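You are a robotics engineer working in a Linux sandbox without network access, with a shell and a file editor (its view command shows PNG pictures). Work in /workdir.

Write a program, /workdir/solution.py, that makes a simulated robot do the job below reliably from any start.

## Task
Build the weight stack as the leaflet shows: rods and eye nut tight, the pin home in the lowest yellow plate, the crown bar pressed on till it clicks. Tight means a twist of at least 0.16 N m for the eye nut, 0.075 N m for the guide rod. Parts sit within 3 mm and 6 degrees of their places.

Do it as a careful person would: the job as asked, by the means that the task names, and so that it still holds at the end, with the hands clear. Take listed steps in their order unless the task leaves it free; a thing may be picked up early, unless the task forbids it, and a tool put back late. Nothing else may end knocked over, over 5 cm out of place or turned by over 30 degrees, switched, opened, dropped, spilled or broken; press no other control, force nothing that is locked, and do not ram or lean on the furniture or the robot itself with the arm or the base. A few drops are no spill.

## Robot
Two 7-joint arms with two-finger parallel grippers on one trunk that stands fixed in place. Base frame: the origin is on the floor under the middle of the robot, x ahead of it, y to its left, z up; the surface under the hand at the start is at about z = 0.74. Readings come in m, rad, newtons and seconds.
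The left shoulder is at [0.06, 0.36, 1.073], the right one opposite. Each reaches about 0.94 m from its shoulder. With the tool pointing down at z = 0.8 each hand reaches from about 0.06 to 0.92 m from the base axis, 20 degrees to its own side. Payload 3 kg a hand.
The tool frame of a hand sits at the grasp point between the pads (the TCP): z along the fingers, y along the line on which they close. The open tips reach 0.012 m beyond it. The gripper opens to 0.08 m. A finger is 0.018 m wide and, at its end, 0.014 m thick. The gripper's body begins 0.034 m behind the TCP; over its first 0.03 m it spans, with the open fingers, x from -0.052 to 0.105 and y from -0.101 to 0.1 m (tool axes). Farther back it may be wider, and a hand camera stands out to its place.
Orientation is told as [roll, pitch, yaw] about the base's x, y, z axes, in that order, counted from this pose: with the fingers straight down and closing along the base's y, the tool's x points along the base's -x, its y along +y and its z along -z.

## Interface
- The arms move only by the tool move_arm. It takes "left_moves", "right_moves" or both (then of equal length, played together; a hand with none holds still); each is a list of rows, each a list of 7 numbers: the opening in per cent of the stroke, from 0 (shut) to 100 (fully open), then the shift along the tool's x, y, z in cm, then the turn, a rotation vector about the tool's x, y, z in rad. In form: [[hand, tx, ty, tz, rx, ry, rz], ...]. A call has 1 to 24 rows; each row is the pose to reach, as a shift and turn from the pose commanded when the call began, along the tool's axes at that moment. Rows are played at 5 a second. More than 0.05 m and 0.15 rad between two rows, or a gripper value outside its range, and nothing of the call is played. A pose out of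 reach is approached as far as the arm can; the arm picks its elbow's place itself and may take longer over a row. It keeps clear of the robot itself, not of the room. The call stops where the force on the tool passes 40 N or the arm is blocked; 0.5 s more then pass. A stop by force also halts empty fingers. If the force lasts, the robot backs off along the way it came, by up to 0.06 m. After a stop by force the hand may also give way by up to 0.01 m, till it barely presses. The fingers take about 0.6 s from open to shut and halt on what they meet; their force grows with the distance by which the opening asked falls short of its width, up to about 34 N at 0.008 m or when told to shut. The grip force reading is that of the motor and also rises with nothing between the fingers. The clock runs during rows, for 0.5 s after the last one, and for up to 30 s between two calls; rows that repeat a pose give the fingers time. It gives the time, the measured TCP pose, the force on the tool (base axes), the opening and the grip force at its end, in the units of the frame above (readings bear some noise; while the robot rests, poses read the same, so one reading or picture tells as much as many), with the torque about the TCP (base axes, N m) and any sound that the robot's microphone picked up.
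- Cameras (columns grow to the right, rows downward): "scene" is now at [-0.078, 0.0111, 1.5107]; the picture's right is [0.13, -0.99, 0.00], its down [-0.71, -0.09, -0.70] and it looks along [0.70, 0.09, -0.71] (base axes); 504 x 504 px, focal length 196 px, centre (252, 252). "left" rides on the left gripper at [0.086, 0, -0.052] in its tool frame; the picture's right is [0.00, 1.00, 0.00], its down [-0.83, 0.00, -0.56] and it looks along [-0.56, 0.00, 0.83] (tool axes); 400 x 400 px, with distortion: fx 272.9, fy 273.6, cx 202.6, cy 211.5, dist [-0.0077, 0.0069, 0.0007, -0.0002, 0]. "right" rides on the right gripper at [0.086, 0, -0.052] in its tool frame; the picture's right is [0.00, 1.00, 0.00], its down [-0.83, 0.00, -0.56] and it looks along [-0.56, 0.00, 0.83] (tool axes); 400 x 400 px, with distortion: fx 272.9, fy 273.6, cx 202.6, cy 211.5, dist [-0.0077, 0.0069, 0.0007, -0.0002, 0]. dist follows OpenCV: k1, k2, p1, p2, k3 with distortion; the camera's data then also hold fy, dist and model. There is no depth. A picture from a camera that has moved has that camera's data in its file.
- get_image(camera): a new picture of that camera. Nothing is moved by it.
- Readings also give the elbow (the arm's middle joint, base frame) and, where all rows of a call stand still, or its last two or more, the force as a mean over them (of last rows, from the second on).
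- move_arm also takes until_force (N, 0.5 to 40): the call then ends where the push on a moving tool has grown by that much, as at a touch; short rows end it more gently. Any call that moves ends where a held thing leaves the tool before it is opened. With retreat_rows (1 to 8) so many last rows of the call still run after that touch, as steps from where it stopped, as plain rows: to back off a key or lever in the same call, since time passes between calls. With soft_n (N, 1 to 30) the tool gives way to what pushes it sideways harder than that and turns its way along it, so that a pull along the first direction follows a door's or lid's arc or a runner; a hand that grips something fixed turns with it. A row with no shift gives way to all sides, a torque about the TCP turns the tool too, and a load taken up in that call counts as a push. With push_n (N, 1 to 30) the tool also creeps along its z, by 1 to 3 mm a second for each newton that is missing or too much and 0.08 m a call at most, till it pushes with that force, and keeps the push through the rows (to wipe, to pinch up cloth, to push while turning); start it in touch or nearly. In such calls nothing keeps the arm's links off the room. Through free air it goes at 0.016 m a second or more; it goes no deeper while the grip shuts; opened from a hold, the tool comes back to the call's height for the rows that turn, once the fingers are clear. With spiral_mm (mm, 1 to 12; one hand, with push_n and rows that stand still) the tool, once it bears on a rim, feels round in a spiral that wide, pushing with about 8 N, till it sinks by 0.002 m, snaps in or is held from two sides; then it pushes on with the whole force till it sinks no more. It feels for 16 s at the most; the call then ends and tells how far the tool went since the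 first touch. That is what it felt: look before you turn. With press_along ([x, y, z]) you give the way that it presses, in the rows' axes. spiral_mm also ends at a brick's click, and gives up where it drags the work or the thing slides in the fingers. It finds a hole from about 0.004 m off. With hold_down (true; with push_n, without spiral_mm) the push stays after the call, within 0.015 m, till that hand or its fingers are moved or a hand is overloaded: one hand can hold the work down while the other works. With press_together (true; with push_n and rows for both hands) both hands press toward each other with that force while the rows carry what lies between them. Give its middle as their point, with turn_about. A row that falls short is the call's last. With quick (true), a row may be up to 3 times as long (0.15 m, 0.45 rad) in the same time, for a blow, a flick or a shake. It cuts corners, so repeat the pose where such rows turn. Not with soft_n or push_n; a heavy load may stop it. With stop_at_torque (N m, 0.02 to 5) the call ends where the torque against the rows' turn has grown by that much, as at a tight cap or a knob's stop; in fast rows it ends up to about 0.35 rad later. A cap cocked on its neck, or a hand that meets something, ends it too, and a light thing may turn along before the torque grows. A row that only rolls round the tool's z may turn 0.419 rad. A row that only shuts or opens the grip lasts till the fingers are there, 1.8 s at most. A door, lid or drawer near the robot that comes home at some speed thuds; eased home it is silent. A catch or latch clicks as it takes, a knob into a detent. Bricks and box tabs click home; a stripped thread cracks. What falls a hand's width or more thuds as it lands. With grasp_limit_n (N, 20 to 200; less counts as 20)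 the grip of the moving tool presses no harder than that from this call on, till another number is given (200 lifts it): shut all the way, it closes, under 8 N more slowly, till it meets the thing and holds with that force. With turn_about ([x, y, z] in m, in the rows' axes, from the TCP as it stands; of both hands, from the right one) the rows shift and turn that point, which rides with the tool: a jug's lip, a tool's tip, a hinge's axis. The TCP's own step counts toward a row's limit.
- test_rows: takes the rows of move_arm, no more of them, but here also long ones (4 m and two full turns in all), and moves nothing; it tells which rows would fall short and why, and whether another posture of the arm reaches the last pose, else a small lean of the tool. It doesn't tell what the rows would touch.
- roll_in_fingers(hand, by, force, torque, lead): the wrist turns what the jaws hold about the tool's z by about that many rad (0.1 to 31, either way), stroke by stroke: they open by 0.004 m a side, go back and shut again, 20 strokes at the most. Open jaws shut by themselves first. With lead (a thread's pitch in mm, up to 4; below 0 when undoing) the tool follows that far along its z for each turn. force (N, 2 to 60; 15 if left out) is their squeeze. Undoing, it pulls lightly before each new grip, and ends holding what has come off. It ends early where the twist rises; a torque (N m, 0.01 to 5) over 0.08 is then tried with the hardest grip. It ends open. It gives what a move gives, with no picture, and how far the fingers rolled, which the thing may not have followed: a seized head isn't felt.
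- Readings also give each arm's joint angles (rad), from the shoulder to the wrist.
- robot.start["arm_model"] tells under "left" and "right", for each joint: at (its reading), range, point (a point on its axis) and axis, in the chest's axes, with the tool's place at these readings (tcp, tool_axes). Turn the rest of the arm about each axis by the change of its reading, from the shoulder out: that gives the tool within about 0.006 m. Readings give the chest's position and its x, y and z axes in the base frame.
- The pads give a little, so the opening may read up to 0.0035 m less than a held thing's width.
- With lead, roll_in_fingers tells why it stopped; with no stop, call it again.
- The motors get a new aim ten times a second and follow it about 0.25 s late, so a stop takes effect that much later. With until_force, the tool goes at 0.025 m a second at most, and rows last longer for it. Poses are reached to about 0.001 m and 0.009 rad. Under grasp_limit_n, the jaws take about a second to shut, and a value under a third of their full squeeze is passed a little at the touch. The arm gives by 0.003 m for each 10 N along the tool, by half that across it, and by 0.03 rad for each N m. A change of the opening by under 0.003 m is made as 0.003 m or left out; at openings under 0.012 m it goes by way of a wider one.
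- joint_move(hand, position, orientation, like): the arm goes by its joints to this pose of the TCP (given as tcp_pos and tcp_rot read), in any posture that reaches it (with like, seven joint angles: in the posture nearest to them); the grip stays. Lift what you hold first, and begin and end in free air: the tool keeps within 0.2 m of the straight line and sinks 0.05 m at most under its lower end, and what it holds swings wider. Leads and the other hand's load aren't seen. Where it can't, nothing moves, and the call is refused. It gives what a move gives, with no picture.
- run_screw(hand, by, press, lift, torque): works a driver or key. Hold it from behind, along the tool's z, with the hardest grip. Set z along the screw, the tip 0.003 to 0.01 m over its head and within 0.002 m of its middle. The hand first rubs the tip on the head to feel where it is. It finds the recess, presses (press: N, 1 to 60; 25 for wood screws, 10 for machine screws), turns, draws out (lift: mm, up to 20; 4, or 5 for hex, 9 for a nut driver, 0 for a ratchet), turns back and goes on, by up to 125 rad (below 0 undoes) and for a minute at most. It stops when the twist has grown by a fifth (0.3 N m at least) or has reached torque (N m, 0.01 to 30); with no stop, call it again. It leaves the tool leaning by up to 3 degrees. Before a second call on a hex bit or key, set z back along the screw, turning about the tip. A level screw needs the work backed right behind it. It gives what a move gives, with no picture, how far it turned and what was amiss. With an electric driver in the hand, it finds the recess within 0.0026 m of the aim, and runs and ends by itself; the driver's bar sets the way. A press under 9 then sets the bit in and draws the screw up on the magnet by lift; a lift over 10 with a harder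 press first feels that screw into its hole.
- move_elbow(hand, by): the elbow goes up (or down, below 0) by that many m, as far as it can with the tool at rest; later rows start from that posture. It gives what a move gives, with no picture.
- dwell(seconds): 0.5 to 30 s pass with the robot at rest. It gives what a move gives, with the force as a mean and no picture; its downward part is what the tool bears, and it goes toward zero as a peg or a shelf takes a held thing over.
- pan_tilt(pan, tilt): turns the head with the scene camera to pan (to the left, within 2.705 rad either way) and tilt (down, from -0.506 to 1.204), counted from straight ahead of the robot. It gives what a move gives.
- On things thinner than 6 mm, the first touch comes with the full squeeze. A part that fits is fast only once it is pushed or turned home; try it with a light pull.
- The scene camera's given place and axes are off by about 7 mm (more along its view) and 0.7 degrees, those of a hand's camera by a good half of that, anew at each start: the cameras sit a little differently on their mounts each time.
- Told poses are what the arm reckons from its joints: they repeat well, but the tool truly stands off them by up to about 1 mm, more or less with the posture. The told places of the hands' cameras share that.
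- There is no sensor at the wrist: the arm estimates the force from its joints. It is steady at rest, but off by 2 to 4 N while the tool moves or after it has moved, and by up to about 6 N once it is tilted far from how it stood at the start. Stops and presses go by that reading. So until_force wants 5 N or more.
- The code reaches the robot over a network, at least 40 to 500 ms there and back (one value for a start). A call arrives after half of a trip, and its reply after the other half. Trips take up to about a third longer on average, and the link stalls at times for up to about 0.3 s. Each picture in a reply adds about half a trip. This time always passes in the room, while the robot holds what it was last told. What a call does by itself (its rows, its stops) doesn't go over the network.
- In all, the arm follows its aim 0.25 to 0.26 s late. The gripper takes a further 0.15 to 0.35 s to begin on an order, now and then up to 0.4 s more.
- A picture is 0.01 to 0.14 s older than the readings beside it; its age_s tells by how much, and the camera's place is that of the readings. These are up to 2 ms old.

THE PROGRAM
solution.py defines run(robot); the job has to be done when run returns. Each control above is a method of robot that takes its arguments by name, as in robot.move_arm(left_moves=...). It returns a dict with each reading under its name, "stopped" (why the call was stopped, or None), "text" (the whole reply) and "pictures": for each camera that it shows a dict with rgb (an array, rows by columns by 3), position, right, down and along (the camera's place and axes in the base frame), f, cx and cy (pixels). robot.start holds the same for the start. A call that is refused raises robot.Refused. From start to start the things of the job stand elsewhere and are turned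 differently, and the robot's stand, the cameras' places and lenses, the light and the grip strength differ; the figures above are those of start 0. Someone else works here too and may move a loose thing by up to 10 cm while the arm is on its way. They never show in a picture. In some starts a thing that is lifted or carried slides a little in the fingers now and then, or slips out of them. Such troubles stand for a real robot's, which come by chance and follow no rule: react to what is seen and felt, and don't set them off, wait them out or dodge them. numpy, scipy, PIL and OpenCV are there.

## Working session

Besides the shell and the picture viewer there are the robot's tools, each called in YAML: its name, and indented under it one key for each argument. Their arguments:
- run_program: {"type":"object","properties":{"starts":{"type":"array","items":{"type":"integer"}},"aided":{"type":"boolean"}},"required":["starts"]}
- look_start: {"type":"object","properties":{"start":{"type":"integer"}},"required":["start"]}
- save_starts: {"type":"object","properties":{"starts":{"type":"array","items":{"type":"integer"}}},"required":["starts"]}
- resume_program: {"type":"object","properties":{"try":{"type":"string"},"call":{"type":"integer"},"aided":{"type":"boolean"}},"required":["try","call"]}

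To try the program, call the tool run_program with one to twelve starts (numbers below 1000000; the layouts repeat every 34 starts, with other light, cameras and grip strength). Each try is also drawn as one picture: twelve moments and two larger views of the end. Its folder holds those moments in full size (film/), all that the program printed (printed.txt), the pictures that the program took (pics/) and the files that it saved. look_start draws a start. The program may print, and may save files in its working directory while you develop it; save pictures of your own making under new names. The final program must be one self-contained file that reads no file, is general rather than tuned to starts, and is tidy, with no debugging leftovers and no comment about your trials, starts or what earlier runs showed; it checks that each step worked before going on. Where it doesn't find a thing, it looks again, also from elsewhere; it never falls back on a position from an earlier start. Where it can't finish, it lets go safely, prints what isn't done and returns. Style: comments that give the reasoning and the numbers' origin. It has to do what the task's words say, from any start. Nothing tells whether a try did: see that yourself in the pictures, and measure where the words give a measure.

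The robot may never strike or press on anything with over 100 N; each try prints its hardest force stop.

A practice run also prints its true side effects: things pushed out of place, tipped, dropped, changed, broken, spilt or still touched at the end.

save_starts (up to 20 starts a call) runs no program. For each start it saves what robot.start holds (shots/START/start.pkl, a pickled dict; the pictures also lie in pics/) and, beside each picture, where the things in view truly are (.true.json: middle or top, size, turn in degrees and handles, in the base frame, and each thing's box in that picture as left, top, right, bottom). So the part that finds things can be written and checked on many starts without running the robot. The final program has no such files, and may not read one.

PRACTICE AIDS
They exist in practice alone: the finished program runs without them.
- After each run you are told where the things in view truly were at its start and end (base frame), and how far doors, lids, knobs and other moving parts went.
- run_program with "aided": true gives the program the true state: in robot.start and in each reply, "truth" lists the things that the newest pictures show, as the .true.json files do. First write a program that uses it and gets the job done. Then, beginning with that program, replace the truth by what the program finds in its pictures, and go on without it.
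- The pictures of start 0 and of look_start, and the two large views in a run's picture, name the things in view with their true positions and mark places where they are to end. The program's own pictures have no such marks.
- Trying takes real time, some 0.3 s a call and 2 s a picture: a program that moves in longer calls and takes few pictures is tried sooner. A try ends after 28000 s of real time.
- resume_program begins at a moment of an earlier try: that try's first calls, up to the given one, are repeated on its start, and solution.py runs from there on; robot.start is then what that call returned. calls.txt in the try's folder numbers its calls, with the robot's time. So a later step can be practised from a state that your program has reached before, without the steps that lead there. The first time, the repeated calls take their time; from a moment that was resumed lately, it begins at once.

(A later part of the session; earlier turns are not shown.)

```bash
cd /workdir; sed -n 208,400p src/g_finding.py; grep -h RESULT tmp/tw/*_2.txt | cut -c1-100
```

```text
    return [[flat(*p[:2], z, a) for a in np.arange(16) * np.pi / 8] for p in chart.spots(layer, 0.011, 3, 0.15)]


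def strangeness(view, kind, known):
    """How far each pixel shows something of this kind's colour that the known things do not account for."""
    tinted = kind.colour in (RED, YELLOW, GREEN, BLUE)
    layer = classes(view)[..., kind.colour if tinted or kind.colour == DARK else GREY].copy()
    for base in (t for t in known if t.part is BASE and not tinted):
        on_base, light = shadow_of(view, base.solids()), tones(view.img)[..., 2]
        if on_base.any():
            lighter = light[on_base] - np.median(light[on_base])
            layer[on_base] *= rise(-lighter if kind.colour == DARK else np.abs(lighter), 0.15, 0.45)
    alike = [t for t in known if t.kind in (kind.name, "clutter") or not (tinted or t.part in (PLATE, BASE) or t.kind == "wall")]
    layer[shadow_of(view, view.fingers() + solids_of(alike))] = 0.3  # there it may be, or not
    return layer


def nut_near(views, p, solids=(), base=None):
    """The nut's pose near p, and how well its outline there parts steel from the wood, or from the base.

    Polished steel is full of false edges, so the outline is placed first and the edges only refine it.
    """
    balls = np.vstack([circle(RING_AT * EZ, 0.013, 24, EX, EZ)[:, :4] * (1, 1, 1, 0) + (0, 0, 0, 0.003)]
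                      + [circle(z * EZ, 0.006, 8)[:, :4] * (1, 1, 1, 0) + (0, 0, 0, 0.004) for z in (-0.003, 0.003)])
    sheet = np.array(list(itertools.product(span(0.03, 0.002), repeat=2)))
    steps = np.array([(x, y, 0) for x in span(0.016, 0.002) for y in span(0.016, 0.002)])
    layers = [strangeness(v, KINDS["nut"], [base]) if base else (classes(v)[..., GREY] + classes(v)[..., PALE]) / 2 for v in views]
    layers = [cv2.GaussianBlur(layer, (0, 0), 1) for layer in layers]

    def outline_scores(T, steps):
        total = 0
        for view, layer in zip(views, layers):
            middle = apply(T, 0.016 * EZ)
            scale = view.f[0] / ((middle - view.eye) @ view.cam[:3, 2])
            uv = view.project(middle) + sheet * scale
            gap = np.linalg.norm(uv[:, None] - view.project(apply(T, balls[:, :3])), axis=-1) / scale
            gap = (gap - balls[:, 3]).min(1)
            moved = (view.project(middle + steps) - view.project(middle))[:, None]
            for cells, sign in ((gap < -0.5 * MM, 1), ((gap > 0.001) & (gap < 0.005), -1)):
                total = total + sign * view.sample(uv[cells] + moved, layer).mean(1)
        return total / len(views)

    trials = []
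    for rest, yaw in itertools.product(NUT_RESTS, np.arange(24) * np.pi / 12):
        T = flat(*p[:2], base.top if base else TABLE, yaw) @ rest
        T[:2, 3] -= 0.015 * T[:2, 2]
        scores = outline_scores(T, steps)
        trials.append((scores.max(), pose(steps[scores.argmax()]) @ T @ inv(rest), rest))
    results = []
    for _, T, rest in sorted(trials, key=lambda t: -t[0])[:6]:
        f = close_fit(Group((NUT, rest)), T, views, (0.003, 0.003, 0.0007, 0, 0, 0.15), 0.003, solids)
        results.append(Fit(f.T @ rest, (f.share + outline_scores(f.T @ rest, np.zeros((1, 3)))[0]) / 2))
    return max(results, key=lambda f: f.share)


def find_loose(views, kinds, known, area=AREA):
    """The parts of these kinds that lie on the table apart from the known things, best first."""
    tall = solids_of(t for t in known if t.top > TABLE + 0.03)
    chart = Map(views, TABLE + 0.011, area, tall)
    free = ~chart.covered(known, 0.004) & ~chart.covered([t for t in known if t.kind == "clutter"], 0.015)
    found = []
    for kind in kinds:
        fits = []
        if kind.part is NUT:
            spots = chart.spots(chart.share[..., OTHER] * free, 0.015, 5, 0.1)
            fits = [nut_near(near, p, tall) for p in spots if (near := best_views(views, p, 3, tall))]
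        for poses in [] if kind.part is NUT else guesses(chart, kind, free):
            near = best_views(views, poses[0][:3, 3], 3, tall)
            scale = max(1, 0.25 / norm(near[0].eye - poses[0][:3, 3])) if near else 1
            rough = [fit(kind.part, T, near[:2], kind.unknown, (5 * scale, 3 * scale, 2), tall) for T in poses]
            fits.append(fit(kind.part, max(rough, key=lambda f: f.share).T, near, kind.unknown, (3, 2, 1.5), tall))
        new = []
        for f in sorted(fits, key=lambda f: -f.share):
            # True parts show 0.6 to 1 of their edges, look-alikes under 0.5.
            if f.share > (0.35 if kind.part is NUT else 0.55) and all(norm(f.T[:3, 3] - t.p) > 0.02 for t in new):
                new.append(Thing(kind.name, kind.part, f.T))
                new[-1].share = f.share
        found += new[:kind.count]
        free &= ~chart.covered(new[:kind.count], 0.008)
    return found


def face_up(kind, T):
    """The same pose of a symmetric part with its z as far up as may be; dead flat if it nearly lies so."""
    if kind.part is PIN and abs(T[2, 0]) < 0.99:
        T = frame(T[:3, 3], EZ - T[2, 0] * T[:3, 0], T[:3, 0])
    elif kind.part in (PLATE, CROWN, BUFFER) and T[2, 2] < 0:
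        T = T @ turn(x=np.pi)
    return T if Thing(kind.name, kind.part, T).askew else flat(*T[:2, 3], TABLE + kind.height, yaw_of(T))


def find_fallen(views, kind, known, area):
    """Parts of this kind that lie anyhow: propped up, on an edge, or on top of others. Best first.

    Space is filled in as far as all pictures show the part's colour there, and the part's
    shape is tried in that at each place, yaw and tilt. The edges then decide among the best.
    """
    cell, layer_height = 0.004, 0.006
    xs, ys = np.arange(area[0], area[1], cell), np.arange(area[2], area[3], cell)
    zs = np.arange(layer_height / 2, 0.13 if kind.part is HEAD else 0.066, layer_height)
    grid = np.stack(np.meshgrid(xs, ys, TABLE + zs, indexing="ij"), -1)
    filled, count = np.zeros(grid.shape[:3], np.float32), np.zeros(grid.shape[:3], np.float32)
    for view in views:
        near = unit(grid[:, :, 0] - view.eye) @ view.cam[:3, 2] > 0.68
        if near.any():
            uv = view.project(grid[near])
            filled[near] += view.inside(uv) * np.sqrt(view.sample(uv, strangeness(view, kind, known)))
            count[near] += view.inside(uv)
    filled = ((filled + 0.1) / (count + 0.3)) ** 2

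    model, trials = Thing(kind.name, kind.part, HERE), []
    middle = (model.skin[:, :3].min(0) + model.skin[:, :3].max(0)) / 2
    size = np.linalg.norm(model.skin[:, :3] - middle, axis=1).max()
    around = np.stack(np.meshgrid(*[span(size + 0.016, cell)] * 2, zs, indexing="ij"), -1)
    for tilt in kind.tilts:
        rest, own = turn(*tilt) @ pose(-middle), []
        points = model.at(rest).points()
        rest = shift(z=-(points[:, 2] - points[:, 3]).min()) @ rest
        for yaw in np.arange(0, 2 * np.pi, min(0.5, 0.011 / size)):
            gap = np.min([s.moved(turn(z=yaw) @ rest).distance(around) for s in model.bulk], axis=0)
            inner, outer = rise(gap, 0.001, -0.002), rise(np.abs(gap - 0.008), 0.004, 0.002)
            kernel = inner / inner.sum() - 0.6 * outer / outer.sum()
            for lift in (0, 2, 3):  # on the table, on a plate, on the base
                score = sum(cv2.filter2D(filled[..., k + lift], -1, kernel[..., k])
                            for k in range(len(zs) - lift) if kernel[..., k].any())
                i, j = np.unravel_index(score.argmax(), score.shape)
                own.append((score[i, j], flat(xs[i], ys[j], TABLE + lift * layer_height, yaw) @ rest))
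        trials += sorted(own, key=lambda t: -t[0])[:5]

    tall, found = solids_of(t for t in known if t.top > TABLE + 0.03), []
    for score, T in trials:
        near = best_views(views, apply(T, middle), 4, tall) if score > 0.12 else []
        if len(near) < 2:
            continue
        if kind.part is NUT:
            f = nut_near(near, apply(T, middle), tall, next(t for t in known if t.part is BASE))
        else:
            f = close_fit(Group((kind.part, pose(-middle))), T @ pose(middle), near, kind.unknown_askew, 0.006, tall)
            f.T = face_up(kind, f.T @ pose(-middle))
        thing = Thing(kind.name, kind.part, f.T)
        thing.share = f.share
        LOG("  fallen?", kind.name, score, f.share, f.count, apply(f.T, middle), f.T[2, :3])
        sunk = any(s.distance(apply(f.T, model.skin[:, :3])).min() < -0.004 for s in solids_of(known))
        if f.share > (0.35 if kind.part is NUT else 0.5) and thing.points()[:, 2].min() > TABLE - 0.004 and not sunk:
            found.append(thing)
    return sorted(found, key=lambda t: -t.share)


class Clutter:
    """Things that are no part of the job, as upright blocks on their footprints."""

    def __init__(self, solids):
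        self.solids = solids


def find_clutter(views, known):
    """The table's outline, and what stands on it besides the known things.

    The racks of the kit next door are 0.11 m tall. The leaflets, large and pale, lean back by 31
    degrees from their front edge and reach 0.27 m.
    """
    chart = Map(views, TABLE + 0.004, solids=solids_of(t for t in known if t.top > TABLE + 0.03))

    def opened(mask, n):
        return cv2.morphologyEx(mask.astype(np.uint8), cv2.MORPH_OPEN, np.ones((n, n)))

    def blobs(mask):
        return [c[:, 0, ::-1] * CELL + chart.corner
                for c in cv2.findContours(mask, cv2.RETR_EXTERNAL, cv2.CHAIN_APPROX_SIMPLE)[0]]

    # Rows of parts and bands of sunlight may cut the bare wood into several patches.
    wood = opened(chart.seen & (cv2.blur(chart.share[..., OTHER], (5, 5)) < 0.45), 15)
    outline = np.vstack([c for c in blobs(wood) if cv2.contourArea(c.astype(np.float32)) > 0.015])
    low, high = outline.min(0), outline.max(0)
    on_table = ((chart.points[..., :2] > low + 0.02) & (chart.points[..., :2] < high - 0.02)).all(-1)
    taken = opened((chart.share[..., OTHER] > 0.55) & on_table & ~chart.covered(known, 0.012), 5)
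    taken = opened(cv2.morphologyEx(taken, cv2.MORPH_CLOSE, np.ones((5, 5))), 15)
    things = []
    for blob in blobs(taken):
        (x, y), (a, b), degrees = cv2.minAreaRect(blob.astype(np.float32))
        yaw = wrap(np.radians(degrees), np.pi / 2)
        a, b = (a, b) if abs(wrap(np.radians(degrees) - yaw, np.pi)) < 0.1 else (b, a)
        T = flat(x, y, TABLE, yaw)
        inside = (np.abs(apply(inv(T), chart.points)[..., :2]) < (a / 2, b / 2)).all(-1)
        if x + a / 2 > high[0] - 0.06 and a > 0.08:
            solids = [box((0.1, b + 0.004, 0.31), (0.05, 0, 0.155)).moved(shift(x=-a / 2 - 0.003) @ turn(y=0.5))]
        else:
            solids = [box((a + 0.006, b + 0.006, 0.115), (0, 0, 0.0575))]
        things.append(Thing("clutter", Clutter(solids), T))
    things.append(Thing("wall", Clutter([box((MM, 1.5, 0.4), (0, 0, 0.2))]), flat(high[0], 0, TABLE)))
    return (low[0], high[0], low[1], high[1]), things
```

```bash
cd /workdir; ps aux | grep twin | head; grep -h RESULT tmp/tw/*_2.txt; grep -l HIT tmp/tw/*_2.txt; ls -la src; wc -l src/*.py
```

```text
agent    13618  0.0  0.0   3660  2400 ?        S    17:52   0:00 xargs -P 2 -I{} sh -c timeout 1500 nice python3 twin.py {} 2 .08 > tmp/tw/{}_2.txt 2>&1
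agent    13622  0.0  0.1   5260  4188 ?        S    17:52   0:00 sh -c timeout 1500 nice python3 twin.py 38_30 2 .08 > tmp/tw/38_30_2.txt 2>&1
agent    13624  0.0  0.0   7696  3264 ?        S    17:52   0:00 timeout 1500 nice python3 twin.py 38_30 2 .08
agent    13679  0.0  0.1   5260  4120 ?        S    17:52   0:00 sh -c timeout 1500 nice python3 twin.py 37_20 2 .08 > tmp/tw/37_20_2.txt 2>&1
agent    13680  0.0  0.0   7696  3200 ?        S    17:52   0:00 timeout 1500 nice python3 twin.py 37_20 2 .08
agent    13691  0.0  0.0   4320  2652 ?        S    17:52   0:00 grep twin
RESULT 38_21 seed 2: FAIL step 14 Hopeless('no head can be reached') cpu 50 {'calls': 655, 'looks': 175, 'rows': 6344}
total 180
drwxr-xr-x 2 agent agent  4096 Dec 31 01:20 .
drwxr-xr-x 9 agent agent  4096 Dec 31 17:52 ..
-rw-r--r-- 1 agent agent  1955 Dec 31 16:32 a_geometry.py
-rw-r--r-- 1 agent agent 10494 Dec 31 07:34 b_parts.py
-rw-r--r-- 1 agent agent 11542 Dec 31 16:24 c_vision.py
-rw-r--r-- 1 agent agent  6950 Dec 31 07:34 d_kinematics.py
-rw-r--r-- 1 agent agent  9732 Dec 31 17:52 e_arm.py
-rw-r--r-- 1 agent agent  8774 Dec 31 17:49 f_motion.py
-rw-r--r-- 1 agent agent 21425 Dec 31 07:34 g_finding.py
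-rw-r--r-- 1 agent agent 10839 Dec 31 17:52 h_planning.py
-rw-r--r-- 1 agent agent 16738 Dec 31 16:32 i_bench.py
-rw-r--r-- 1 agent agent 15288 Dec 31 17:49 j_handling.py
-rw-r--r-- 1 agent agent 12591 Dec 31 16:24 k_fitting.py
-rw-r--r-- 1 agent agent 23601 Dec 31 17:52 l_steps.py
    85 src/a_geometry.py
   220 src/b_parts.py
   254 src/c_vision.py
   137 src/d_kinematics.py
   209 src/e_arm.py
   185 src/f_motion.py
   398 src/g_finding.py
   202 src/h_planning.py
   314 src/i_bench.py
   272 src/j_handling.py
   216 src/k_fitting.py
   474 src/l_steps.py
  2966 total
```

```bash
cd /workdir; cat src/a_geometry.py src/b_parts.py src/c_vision.py
```

```text
import contextlib
import copy
import functools
import heapq
import itertools

import cv2
import numpy as np
from scipy.spatial.transform import Rotation

# ----------------------------------------------------------------------------------------------
# Poses are 4 x 4 matrices. Lengths are metres, angles radians.
# ----------------------------------------------------------------------------------------------
MM = 0.001
EX, EY, EZ = np.eye(3)
DOWN = np.diag([-1.0, 1.0, -1.0])  # the tool's axes at roll = pitch = yaw = 0


def pose(p=(0, 0, 0), R=None):
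    T = np.eye(4)
    T[:3, 3] = p
    if R is not None:
        T[:3, :3] = R
    return T


def rot(vector):
    return cv2.Rodrigues(np.array(vector, float))[0]


def rotvec(R):
    return Rotation.from_matrix(R[:3, :3]).as_rotvec()


def shift(x=0.0, y=0.0, z=0.0):
    return pose((x, y, z))


def turn(x=0.0, y=0.0, z=0.0):
    return pose(R=rot((x, y, z)))


def inv(T):
    return pose(-T[:3, :3].T @ T[:3, 3], T[:3, :3].T)


def apply(T, points):
    return np.asarray(points, float) @ T[:3, :3].T + T[:3, 3]


def unit(v):
    v = np.asarray(v, float)
    return v / np.maximum(np.linalg.norm(v, axis=-1, keepdims=True), 1e-12)


def norm(v):
    return float(np.linalg.norm(v))


def wrap(angle, period=2 * np.pi):
    return (angle + period / 2) % period - period / 2


def flat(x, y, z, yaw=0.0):
    return pose((x, y, z), rot(yaw * EZ))


def yaw_of(T):
    return float(np.arctan2(T[1, 0], T[0, 0]))


def frame(p, z, x_hint):
    """The pose at p with the given z axis and its x axis as near to x_hint as may be."""
    z = unit(z)
    y = unit(np.cross(z, x_hint))
    return pose(p, np.column_stack([np.cross(y, z), y, z]))


def tool_pose(p, yaw=0.0, pitch=0.0, roll=0.0):
    return pose(p, rot(yaw * EZ) @ rot(pitch * EY) @ rot(roll * EX) @ DOWN)


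def nudge(T, d):
    """T moved by d[:3] and turned by d[3:], both in its own axes."""
    return T @ pose(d[:3], rot(d[3:]))
# ----------------------------------------------------------------------------------------------
# The parts. Sizes were measured by fitting these models to pictures from several sides.
# ----------------------------------------------------------------------------------------------
class Solid:
    """A convex box or cylinder (about its z) in a part's frame: hides edges, and is an obstacle."""

    def __init__(self, T, half, round_=False):
        self.T, self.half, self.round = T, np.array(half, float), round_

    def moved(self, T):
        return Solid(T @ self.T, self.half, self.round)

    def distance(self, points):
        q = np.abs(apply(inv(self.T), points))
        if self.round:
            d = np.stack([np.hypot(q[..., 0], q[..., 1]) - self.half[0], q[..., 2] - self.half[2]], -1)
        else:
            d = q - self.half
        return np.linalg.norm(np.maximum(d, 0), axis=-1) + np.minimum(d.max(-1), 0)

    def hides(self, eye, points, grow):
        """Whether the sight lines from eye to the points pass through the solid grown by `grow`."""
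        back = inv(self.T)
        o = apply(back, eye)
        d = apply(back, points) - o
        d[np.abs(d) < 1e-9] = 1e-9
        half = self.half + grow
        a, b = (-half - o) / d, (half - o) / d
        near, far = np.minimum(a, b).max(-1), np.maximum(a, b).min(-1)
        if self.round:
            A, B = (d[:, :2] ** 2).sum(-1), d[:, :2] @ o[:2]
            disc = B * B - A * (o[:2] @ o[:2] - half[0] ** 2)
            root = np.sqrt(np.maximum(disc, 0))
            near = np.maximum(near, (-B - root) / A)
            far = np.where(disc > 0, np.minimum(far, (-B + root) / A), -1)
        return (far > np.maximum(near, 0)) & (near < 1)


def box(size, centre=(0, 0, 0)):
    return Solid(pose(centre), np.array(size) / 2)


def cylinder(radius, z0, z1, x=0.0, y=0.0):
    return Solid(shift(x, y, (z0 + z1) / 2), (radius, radius, abs(z1 - z0) / 2), True)


# An edge list is an array of rows: point (3), tangent (3), weight.
def line(a, b, n, weight=1.0):
    a, b = np.array(a, float), np.array(b, float)
    t = (np.arange(n)[:, None] + 0.5) / n
    return np.hstack([a + (b - a) * t, np.tile(unit(b - a), (n, 1)), np.full((n, 1), weight)])


def circle(centre, radius, n, u=EX, v=EY, weight=1.0):
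    a = (np.arange(n)[:, None] + 0.5) * 2 * np.pi / n
    return np.hstack([centre + radius * (np.cos(a) * u + np.sin(a) * v),
                      np.cos(a) * v - np.sin(a) * u, np.full((n, 1), weight)])


def box_edges(size, eye, step, weight=1.0):
    """Edges of the faces turned to the eye; a face seen nearly edge-on gives no clean second edge."""
    half = np.array(size) / 2
    out = []
    for k in range(3):
        i, j = (k + 1) % 3, (k + 2) % 3
        for si, sj in itertools.product((-1, 1), repeat=2):
            a = np.zeros(3)
            a[i], a[j] = si * half[i], sj * half[j]
            sight = unit(eye - a)
            facing = np.array([si * sight[i], sj * sight[j]])
            if facing.max() > 0.1 and size[k] > 1.5 * step:
                e = np.eye(3)[k] * (half[k] - 1.5 * MM)
                out.append(line(a - e, a + e, int(size[k] / step), weight))
    return out


def outline(radius, z0, z1, eye, n, weight=1.0):
    """The two straight outline edges of a cylinder about z."""
    far = max(np.hypot(eye[0], eye[1]), radius * 1.01)
    mid, half = np.arctan2(eye[1], eye[0]), np.arccos(radius / far)
    sides = [radius * np.array([np.cos(a), np.sin(a), 0]) for a in (mid - half, mid + half)]
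    return [line(s + z0 * EZ, s + z1 * EZ, n, weight) for s in sides]


def rim(radius, z, eye, n, side, weight=1.0):
    """The arc of a cylinder's end rim (side +1: its upper end) that lies on the outline."""
    c = circle(z * EZ, radius, n, weight=weight)
    wall_seen = (c[:, :2] * (eye[:2] - c[:, :2])).sum(-1) > 0
    end_seen = side * (eye[2] - z) > 0
    return c[wall_seen != end_seen]


class Bar:
    """A flat bar with holes through it, x along its length; the origin is its middle."""

    def __init__(self, size, holes, cross_hole=None, step=5 * MM):
        self.size, self.holes, self.cross_hole, self.step = np.array(size), holes, cross_hole, step
        self.solids = [box(size)]

    def edges(self, eye):
        out = box_edges(self.size, eye, self.step)
        top = np.sign(eye[2]) * self.size[2] / 2
        if abs(eye[2]) - abs(top) > 0.2 * norm(eye):
            out += [circle((x, 0, top), r, 20) for x, r in self.holes]
        side = np.sign(eye[1]) * self.size[1] / 2
        if self.cross_hole and abs(eye[1]) - abs(side) > 0.4 * norm(eye):
            out.append(circle((0, side, 0), self.cross_hole, 12, EX, EZ))
        return np.vstack(out) if out else np.zeros((0, 7))


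class Base(Bar):
    """The foot plate: x along the line of the rods, the yellow FRONT stripe on its -y side."""

    def edges(self, eye):
        y, z = STRIPE - self.size[1] / 2, self.size[2] / 2
        return np.vstack([super().edges(eye), line((-0.095, y, z), (0.095, y, z), 20)])


class Turned:
    """A part turned about its z, from (radius, z0, z1) steps, each end chamfered or not."""

    def __init__(self, steps, rims, faces=(), step=3 * MM):
        self.steps, self.rims, self.faces, self.step = steps, rims, faces, step
        self.solids = [cylinder(*s) for s in steps]

    def edges(self, eye):
        out = []
        for radius, z0, z1 in self.steps:
            n = int(np.clip((z1 - z0) / self.step, 3, 30))
            out += outline(radius, z0 + 1.5 * MM, z1 - 1.5 * MM, eye, n)
        out += [rim(r, z, eye, n, side) for r, z, side, n in self.rims]
        out += [circle(z * EZ, r, n, weight=w) for r, z, side, n, w in self.faces
                if side * (eye[2] - z) > 0.2 * norm(eye - z * EZ)]
        return np.vstack(out)


PITCH = 45 * MM  # from the stack's middle to each guide rod
STRIPE = 5 * MM
BASE = Base((0.200, 0.110, 0.018), [(-PITCH, 4.2 * MM), (PITCH, 4.2 * MM)], step=8 * MM)
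PLATE = Bar((0.130, 0.036, 0.012), [(-PITCH, 6.4 * MM), (0, 6.4 * MM), (PITCH, 6.4 * MM)], 3 * MM)
CROWN = Bar((0.140, 0.032, 0.012), [(-PITCH, 4.45 * MM), (0, 4.9 * MM), (PITCH, 4.45 * MM)])
# The rod's origin is its top: spigot, shaft, threaded stud.
ROD_LENGTH = 0.243
ROD = Turned([(4 * MM, -0.012, 0), (6 * MM, -0.232, -0.012), (4 * MM, -ROD_LENGTH, -0.232)],
             [(3.3 * MM, 0, 1, 16), (5.4 * MM, -0.0122, 1, 20), (5.8 * MM, -0.232, -1, 20), (2.9 * MM, -ROD_LENGTH, -1, 12)],
             step=2.5 * MM)
ROD_TOP = Turned([(4 * MM, -0.012, 0), (6 * MM, -0.06, -0.012)], ROD.rims[:2], step=2 * MM)
BUFFER = Turned([(0.015, -0.007, 0.007)], [(0.0145, 0.0062, 1, 40), (0.0145, -0.0062, -1, 40)],
                [(6.4 * MM, 0.0066, 1, 20, 0.7), (6.4 * MM, -0.0066, -1, 20, 0.7)])


class Group:
    """Several of the shapes above, each at its place in one part's frame."""

    def __init__(self, *members):
        self.members = members
        self.solids = [s.moved(T) for shape, T in members for s in shape.solids]

    def edges(self, eye):
        out = []
        for shape, T in self.members:
            e = shape.edges(apply(inv(T), eye))
            out.append(np.hstack([apply(T, e[:, :3]), e[:, 3:6] @ T[:3, :3].T, e[:, 6:]]))
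        return np.vstack(out)


class Ring:
    """A ring of round wire in its frame's x-z plane."""

    def __init__(self, radius, wire):
        self.radius, self.wire = radius, wire
        self.solids = []

    def edges(self, eye):
        c = circle(np.zeros(3), self.radius, 32, EX, EZ)
        c = c[c[:, 2] > -0.7 * self.radius]  # the foot of the ring runs into the collar
        aside = self.wire * unit(np.cross(c[:, 3:6], eye - c[:, :3]))
        return np.vstack([np.hstack([c[:, :3] + s * aside, c[:, 3:]]) for s in (-1, 1)])


HERE = np.eye(4)
# The head plate's origin is the middle of its plate; the stud stands on it, the stem hangs from it.
HEAD = Group((Bar((0.130, 0.036, 0.014), [(-PITCH, 6.4 * MM), (PITCH, 6.4 * MM)]), HERE),
             (Turned([(4 * MM, 0.007, 0.019)], [(3.3 * MM, 0.019, 1, 12)]), HERE),
             (Turned([(6 * MM, -0.131, -0.007)], []), HERE))
# The two fixtures stand with their origins on the table.
STAND = Group((Turned([(0.0115, 0.02, 0.129)], []), HERE))
STAND.solids += [box((0.044, 0.044, 0.014), (0, 0, 0.007)), box((0.084, 0.024, 0.008), (0, 0, 0.004))]
HOLDER = Group((Bar((0.100, 0.036, 0.060), [(-0.030, 7 * MM), (0.030, 7 * MM)]), shift(z=0.03)))
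HOLDER.solids.append(box((0.140, 0.024, 0.008), (0, 0, 0.004)))
RACKED = [shift(x=x, z=0.255) for x in (-0.030, 0.030)]  # where the rods stand in their holder
PERCHED = shift(z=0.136)  # where the head plate rests in its stand
# Tipped by 64.5 degrees it stands on one end and the tip of its stem, and a hand can let go of it.
TRIPOD = shift(z=0.0617) @ turn(y=np.radians(64.5))
FULL_STAND = Group((STAND, HERE), (HEAD, PERCHED))
FULL_HOLDER = Group((HOLDER, HERE), *[(ROD, T) for T in RACKED])
# The pin's frame is as it lies, like the bars': z up, x from the middle of its knob to its tip.
PIN_TIP = 0.051
PIN = Group((Turned([(0.0105, -0.011, 0.011), (2.4 * MM, 0.011, PIN_TIP)],
                    [(0.0102, 0.011, 1, 24), (0.0102, -0.011, -1, 24)]), turn(y=np.pi / 2)))
# The nut's origin is the middle of its collar, z toward the ring, y square to the ring's plane.
COLLAR, RING_AT = 0.007, 0.023
NUT = Group((Turned([(0.010, -COLLAR, COLLAR)], [(9.7 * MM, -COLLAR, -1, 24)], [(4 * MM, -COLLAR, -1, 12, 1.0)]), HERE),
            (Ring(0.013, 3 * MM), shift(z=RING_AT)))
# The polished ring is full of false edges; the collar alone tells better how the nut hangs.
NUT_COLLAR = Turned([(0.0102, -COLLAR, COLLAR)], [(9.9 * MM, -COLLAR, -1, 32)], [(9.9 * MM, COLLAR, 1, 32, 1.0)], 1.5 * MM)
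NUT.bulk = NUT.solids + [box((0.032, 0.006, 0.032), (0, 0, RING_AT))]
# It stands on its collar, or lies on collar and ring, tipped by 104 degrees.
NUT_RESTS = [shift(z=COLLAR), shift(z=0.0114) @ turn(x=np.radians(104))]

# Where the leaflet puts each part, in the base plate's frame.
ROD_PLACES = [shift(x, 0, 0.241) for x in (PITCH, -PITCH)]
LOW_BUFFERS = [shift(x, 0, 0.016) for x in (PITCH, -PITCH)]
COLOURS = ["red"] * 4 + ["yellow"] * 3 + ["green"] * 3
PLATE_PLACES = [shift(z=0.029 + 0.012 * k) for k in range(10)]
HEAD_PLACE = shift(z=0.150)
PIN_PLACE = PLATE_PLACES[COLOURS.index("yellow")] @ shift(y=-0.029) @ turn(z=np.pi / 2)
NUT_PLACE = shift(z=0.157 + COLLAR)
HIGH_BUFFERS = [shift(x, 0, 0.164) for x in (PITCH, -PITCH)]
CROWN_PLACE = shift(z=0.235)
# ----------------------------------------------------------------------------------------------
# Pictures, and fitting the drawn edges of a part to them
# ----------------------------------------------------------------------------------------------
MOUNT = pose((0.0864, 0, -0.0521), rot((-0.4676, -0.4676, 1.5196)))  # a hand's camera in its tool frame


class View:
    """A hand camera's picture and pose; `fix` corrects the told pose for the mount's error."""

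    def __init__(self, picture, opening, bias, fix):
        self.rgb = np.ascontiguousarray(picture["rgb"])
        self.img = cv2.GaussianBlur(self.rgb.astype(np.float32), (0, 0), 0.6)
        axes = np.column_stack([picture["right"], picture["down"], picture["along"]])
        self.told = pose(picture["position"] + bias, Rotation.from_matrix(axes).as_matrix())
        self.cam, self.tool = self.told @ fix, self.told @ inv(MOUNT)
        self.opening = opening
        self.wood, self.classes = None, None
        self.f = np.array([picture["f"], picture.get("fy", picture["f"])], float)
        self.c = np.array([picture["cx"], picture["cy"]], float)
        self.dist = np.array(picture.get("dist", np.zeros(5)), float)
        self.size = np.array(self.rgb.shape[1::-1])

    @property
    def eye(self):
        return self.cam[:3, 3]

    def moved(self, tool):
        """The same camera imagined with its hand at another pose."""
        twin = copy.copy(self)
        twin.cam, twin.tool = tool @ inv(self.tool) @ self.cam, tool
        return twin

    def project(self, points, cam=None):
        cam = self.cam if cam is None else cam
        q = (np.asarray(points, float) - cam[:3, 3]) @ cam[:3, :3]
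        depth = np.maximum(q[..., 2], 1e-3)
        x, y = np.clip(q[..., 0] / depth, -3, 3), np.clip(q[..., 1] / depth, -3, 3)
        k1, k2, p1, p2, k3 = self.dist
        r2 = np.minimum(x * x + y * y, 2.0)
        radial = 1 + r2 * (k1 + r2 * (k2 + r2 * k3))
        u = x * radial + 2 * p1 * x * y + p2 * (r2 + 2 * x * x)
        v = y * radial + p1 * (r2 + 2 * y * y) + 2 * p2 * x * y
        return np.stack([u, v], -1) * self.f + self.c

    def inside(self, uv, margin=2):
        return ((uv >= margin) & (uv <= self.size - 1 - margin)).all(-1)

    def sample(self, uv, img=None):
        """Bilinear samples at any array of pixel places."""
        img = self.img if img is None else img
        points = uv.reshape(-1, 2).astype(np.float32)
        rows = np.pad(points, ((0, -len(points) % 256), (0, 0))).reshape(-1, 256, 2)
        out = cv2.remap(img, rows, None, cv2.INTER_LINEAR, borderMode=cv2.BORDER_REPLICATE)
        return out.reshape(-1, *img.shape[2:])[:len(points)].reshape(uv.shape[:-1] + img.shape[2:])

    def rays(self, uv):
        q = (np.asarray(uv, float) - self.c) / self.f
        k1, k2 = self.dist[:2]
        r2 = (q * q).sum(-1, keepdims=True)
        q = q / (1 + r2 * (k1 + r2 * k2))
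        return unit(np.concatenate([q, np.ones_like(r2)], -1) @ self.cam[:3, :3].T)

    def on_level(self, uv, z):
        d = self.rays(uv)
        return self.eye + d * ((z - self.eye[2]) / np.minimum(d[..., 2], -1e-3))[..., None]

    def fingers(self):
        return [s.moved(self.tool) for s in finger_solids(self.opening)]

    def sees(self, points, solids=()):
        seen = self.inside(self.project(points), 4)
        seen &= (points - self.eye) @ self.cam[:3, 2] > 0.02
        for solid in self.fingers() + list(solids):
            seen &= ~solid.hides(self.eye, points, 1.5 * MM)
        return seen


def finger_solids(opening):
    """Each finger as its pad and the slanting shank behind it, in the tool's frame."""
    out = []
    for s in (-1, 1):
        out.append(box((0.018, 0.014, 0.021), (0, s * (opening / 2 + 0.007), 0.0015)))
        out.append(box((0.020, 0.024, 0.028), (0, s * (opening / 2 + 0.0155), -0.022)))
    return out


def visible_edges(part, T, view, solids=()):
    edges = part.edges(apply(inv(T), view.eye))
    eye = apply(inv(T), view.eye)
    keep = view.sees(apply(T, edges[:, :3]), solids)
    if len(part.solids) > 1:
        for solid in part.solids:
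            keep &= ~solid.hides(eye, edges[:, :3], -0.7 * MM) | (np.abs(solid.distance(edges[:, :3])) < 0.8 * MM)
    return edges[keep]


def edge_places(view, T, edges):
    """Where the edges fall in the picture, and their unit normals there."""
    uv = view.project(apply(T, edges[:, :3]))
    along = unit(view.project(apply(T, edges[:, :3] + 1e-4 * edges[:, 3:6])) - uv)
    return uv, np.stack([-along[:, 1], along[:, 0]], -1)


def contrast(a, b):
    """Colour difference, relative to the brightness so that shade and sun count alike."""
    return np.linalg.norm(a - b, axis=-1) / np.sqrt((a + b).mean(-1) / 2 + 20) / 11


def find_edges(view, uv, normal, reach):
    """The offset along each normal to the best edge within reach (pixels), and its strength."""
    steps = np.arange(-np.ceil(reach * 2) - 3, np.ceil(reach * 2) + 4) / 2
    along = np.stack([normal[:, 1], -normal[:, 0]], -1)
    at = uv[:, None] + steps[None, :, None] * normal[:, None]
    profile = sum(view.sample(at + k * along[:, None]) for k in (-0.8, 0, 0.8)) / 3
    slope = np.linalg.norm(profile[:, 4:] - profile[:, :-4], axis=-1)
    strength = contrast(profile[:, 4:], profile[:, :-4])[:, 1:-1]
    before, here, after = slope[:, :-2], slope[:, 1:-1], slope[:, 2:]
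    offsets = steps[3:-3]
    peak = (here >= before) & (here > after)
    score = peak * np.sqrt(strength) * np.exp(-0.5 * (offsets / reach) ** 2)
    i, k = np.arange(len(uv)), score.argmax(1)
    bend = np.minimum(before[i, k] - 2 * here[i, k] + after[i, k], -1e-6)
    fine = np.clip(0.25 * (before[i, k] - after[i, k]) / bend, -0.25, 0.25)
    return offsets[k] + fine, strength[i, k] * peak[i, k]


class Match:
    """The edges of one part, found in one picture near where the pose T puts them."""

    def __init__(self, part, T, view, reach, solids=()):
        self.view = view
        self.edges = visible_edges(part, T, view, solids)
        self.count = len(self.edges)
        uv, self.normal = edge_places(view, T, self.edges) if self.count else (np.zeros((0, 2)),) * 2
        offset, strength = find_edges(view, uv, self.normal, reach) if self.count else (np.zeros(0),) * 2
        self.found = uv + offset[:, None] * self.normal
        self.weight = self.edges[:, 6] * np.clip((strength - 0.03) / 0.12, 0, 1)
        self.hits = float((self.edges[:, 6] * (np.abs(offset) < 1.0) * (strength > 0.06)).sum())
        self.total = float(self.edges[:, 6].sum())

    def misfit(self, T, cam=None):
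        return ((self.view.project(apply(T, self.edges[:, :3]), cam) - self.found) * self.normal).sum(-1)


def solve(misfit, weight, x, sigma, scale, rounds=3):
    """Gauss-Newton on pixel misfits with a Cauchy loss; each unknown has a prior 0 +- sigma."""
    x = np.array(x, float)
    for _ in range(rounds):
        r = misfit(x)
        J = np.column_stack([(misfit(x + 1e-5 * e) - r) / 1e-5 for e in np.eye(len(x))])
        w = weight / (1 + (r / scale) ** 2)
        prior = (0.5 / np.asarray(sigma)) ** 2  # an edge is good to about half a pixel
        H = J.T @ (J * w[:, None]) + np.diag(prior)
        x -= np.linalg.solve(H, J.T @ (w * r) + prior * x)
    return x, 0.25 * np.linalg.inv(H)


class Fit:
    """A fitted pose, the share of the part's edges found there, and the spread of the unknowns."""

    def __init__(self, T, share=0.0, count=0, spread=None):
        self.T, self.share, self.count, self.spread = T, share, count, spread


def fit(part, T0, views, sigma, reaches=(6, 4, 2.5, 1.5, 1.5), solids=()):
    """Refine the pose T0 along those of its own six axes whose sigma is not 0."""
    sigma = np.array(sigma, float)
    free = np.flatnonzero(sigma)
    x, spread = np.zeros(len(free)), np.full(6, np.inf)

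    def place(x):
        d = np.zeros(6)
        d[free] = x
        return nudge(T0, d)

    def misfit(x):
        T = place(x)
        return np.concatenate([m.misfit(T) for m in matches])

    for reach in reaches:
        matches = [Match(part, place(x), v, reach, solids) for v in views]
        weight = np.concatenate([m.weight for m in matches] + [[]])
        if len(weight) < 8:
            return Fit(T0, spread=spread)
        x, cov = solve(misfit, weight, x, sigma[free], reach / 3)
    spread = np.zeros(6)
    spread[free] = np.sqrt(np.diag(cov))
    share = sum(m.hits for m in matches) / sum(m.total for m in matches)
    return Fit(place(x), share, len(weight), spread)


def close_fit(part, T0, views, sigma, doubt, solids=()):
    """The same for a part that may be `doubt` off, however large that is in these pictures."""
    pixels = doubt * max(v.f[0] / norm(v.eye - T0[:3, 3]) for v in views)
    return fit(part, T0, views, sigma, [max(1.5, pixels * k) for k in (1, 0.7, 0.45, 0.3, 0.2, 0)], solids)


def best_poses(part, T0, poses, view, solids=()):
    """These poses, all near T0, ranked by how well the part's edges then lie on the picture's."""
    edges = visible_edges(part, T0, view, solids)
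    if len(edges) < 8:
        return [T0]
    edges = edges[::max(1, len(edges) // 120)]
    _, normal = edge_places(view, T0, edges)
    uv = view.project(edges[:, :3] @ poses[:, :3, :3].transpose(0, 2, 1) + poses[:, None, :3, 3])
    strength = contrast(view.sample(uv + 1.5 * normal), view.sample(uv - 1.5 * normal))
    return poses[np.argsort(-(np.sqrt(np.minimum(strength, 0.6)) * view.inside(uv) * edges[:, 6]).sum(1))]


def search(part, T0, view, axes, solids=()):
    """The same for the poses on a grid round T0, given as {axis: offsets}."""
    grid = np.zeros((int(np.prod([len(a) for a in axes.values()])), 6))
    grid[:, list(axes)] = list(itertools.product(*axes.values()))
    poses = np.tile(HERE, (len(grid), 1, 1))
    poses[:, :3, :3], poses[:, :3, 3] = Rotation.from_rotvec(grid[:, 3:]).as_matrix(), grid[:, :3]
    return best_poses(part, T0, T0 @ poses, view, solids)


def span(half, step):
    n = int(np.ceil(half / step))
    return np.arange(-n, n + 1) * step


def calibrate(views, base):
    """The error of a hand camera's mount, and the base plate's pose, from views of it all round.

    A wrong mount moves the plate differently in each view, which tells the two apart.
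    """
    near = {0: span(0.014, 1.5 * MM), 1: span(0.014, 1.5 * MM)}
    for view in views:
        view.cam = view.told
    alone = [fit(BASE, search(BASE, base, v, near)[0], [v], [0.01] * 3 + [0.02] * 3) for v in views]
    good = [(v, f.T) for v, f in zip(views, alone) if f.share > 0.5]
    if len(good) < 4:
        return None

    def place(x):
        return nudge(base, (*x[6:9], 0, 0, x[9]))

    def disagreement(x):
        gaps = [inv(place(x)) @ nudge(v.told, x[:6]) @ inv(v.told) @ T - HERE for v, T in good]
        return np.concatenate([(gap[:3] * (100, 100, 100, 1000)).ravel() for gap in gaps])

    def misfit(x):
        return np.concatenate([m.misfit(place(x), nudge(m.view.told, x[:6])) for m in matches])

    sigma = [0.01] * 8 + [0.3 * MM, 0.03]  # the table's height is known
    x, _ = solve(disagreement, np.ones(12 * len(good)), np.zeros(10), sigma, 1.0, 8)
    for reach in (4, 3, 2, 1.5, 1.5):
        for view in views:
            view.cam = nudge(view.told, x[:6])
        matches = [Match(BASE, place(x), v, reach) for v in views]
        x, _ = solve(misfit, np.concatenate([m.weight for m in matches]), x, sigma, reach / 3)
    return nudge(HERE, x[:6]), Fit(place(x), sum(m.hits for m in matches) / sum(m.total for m in matches))
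```

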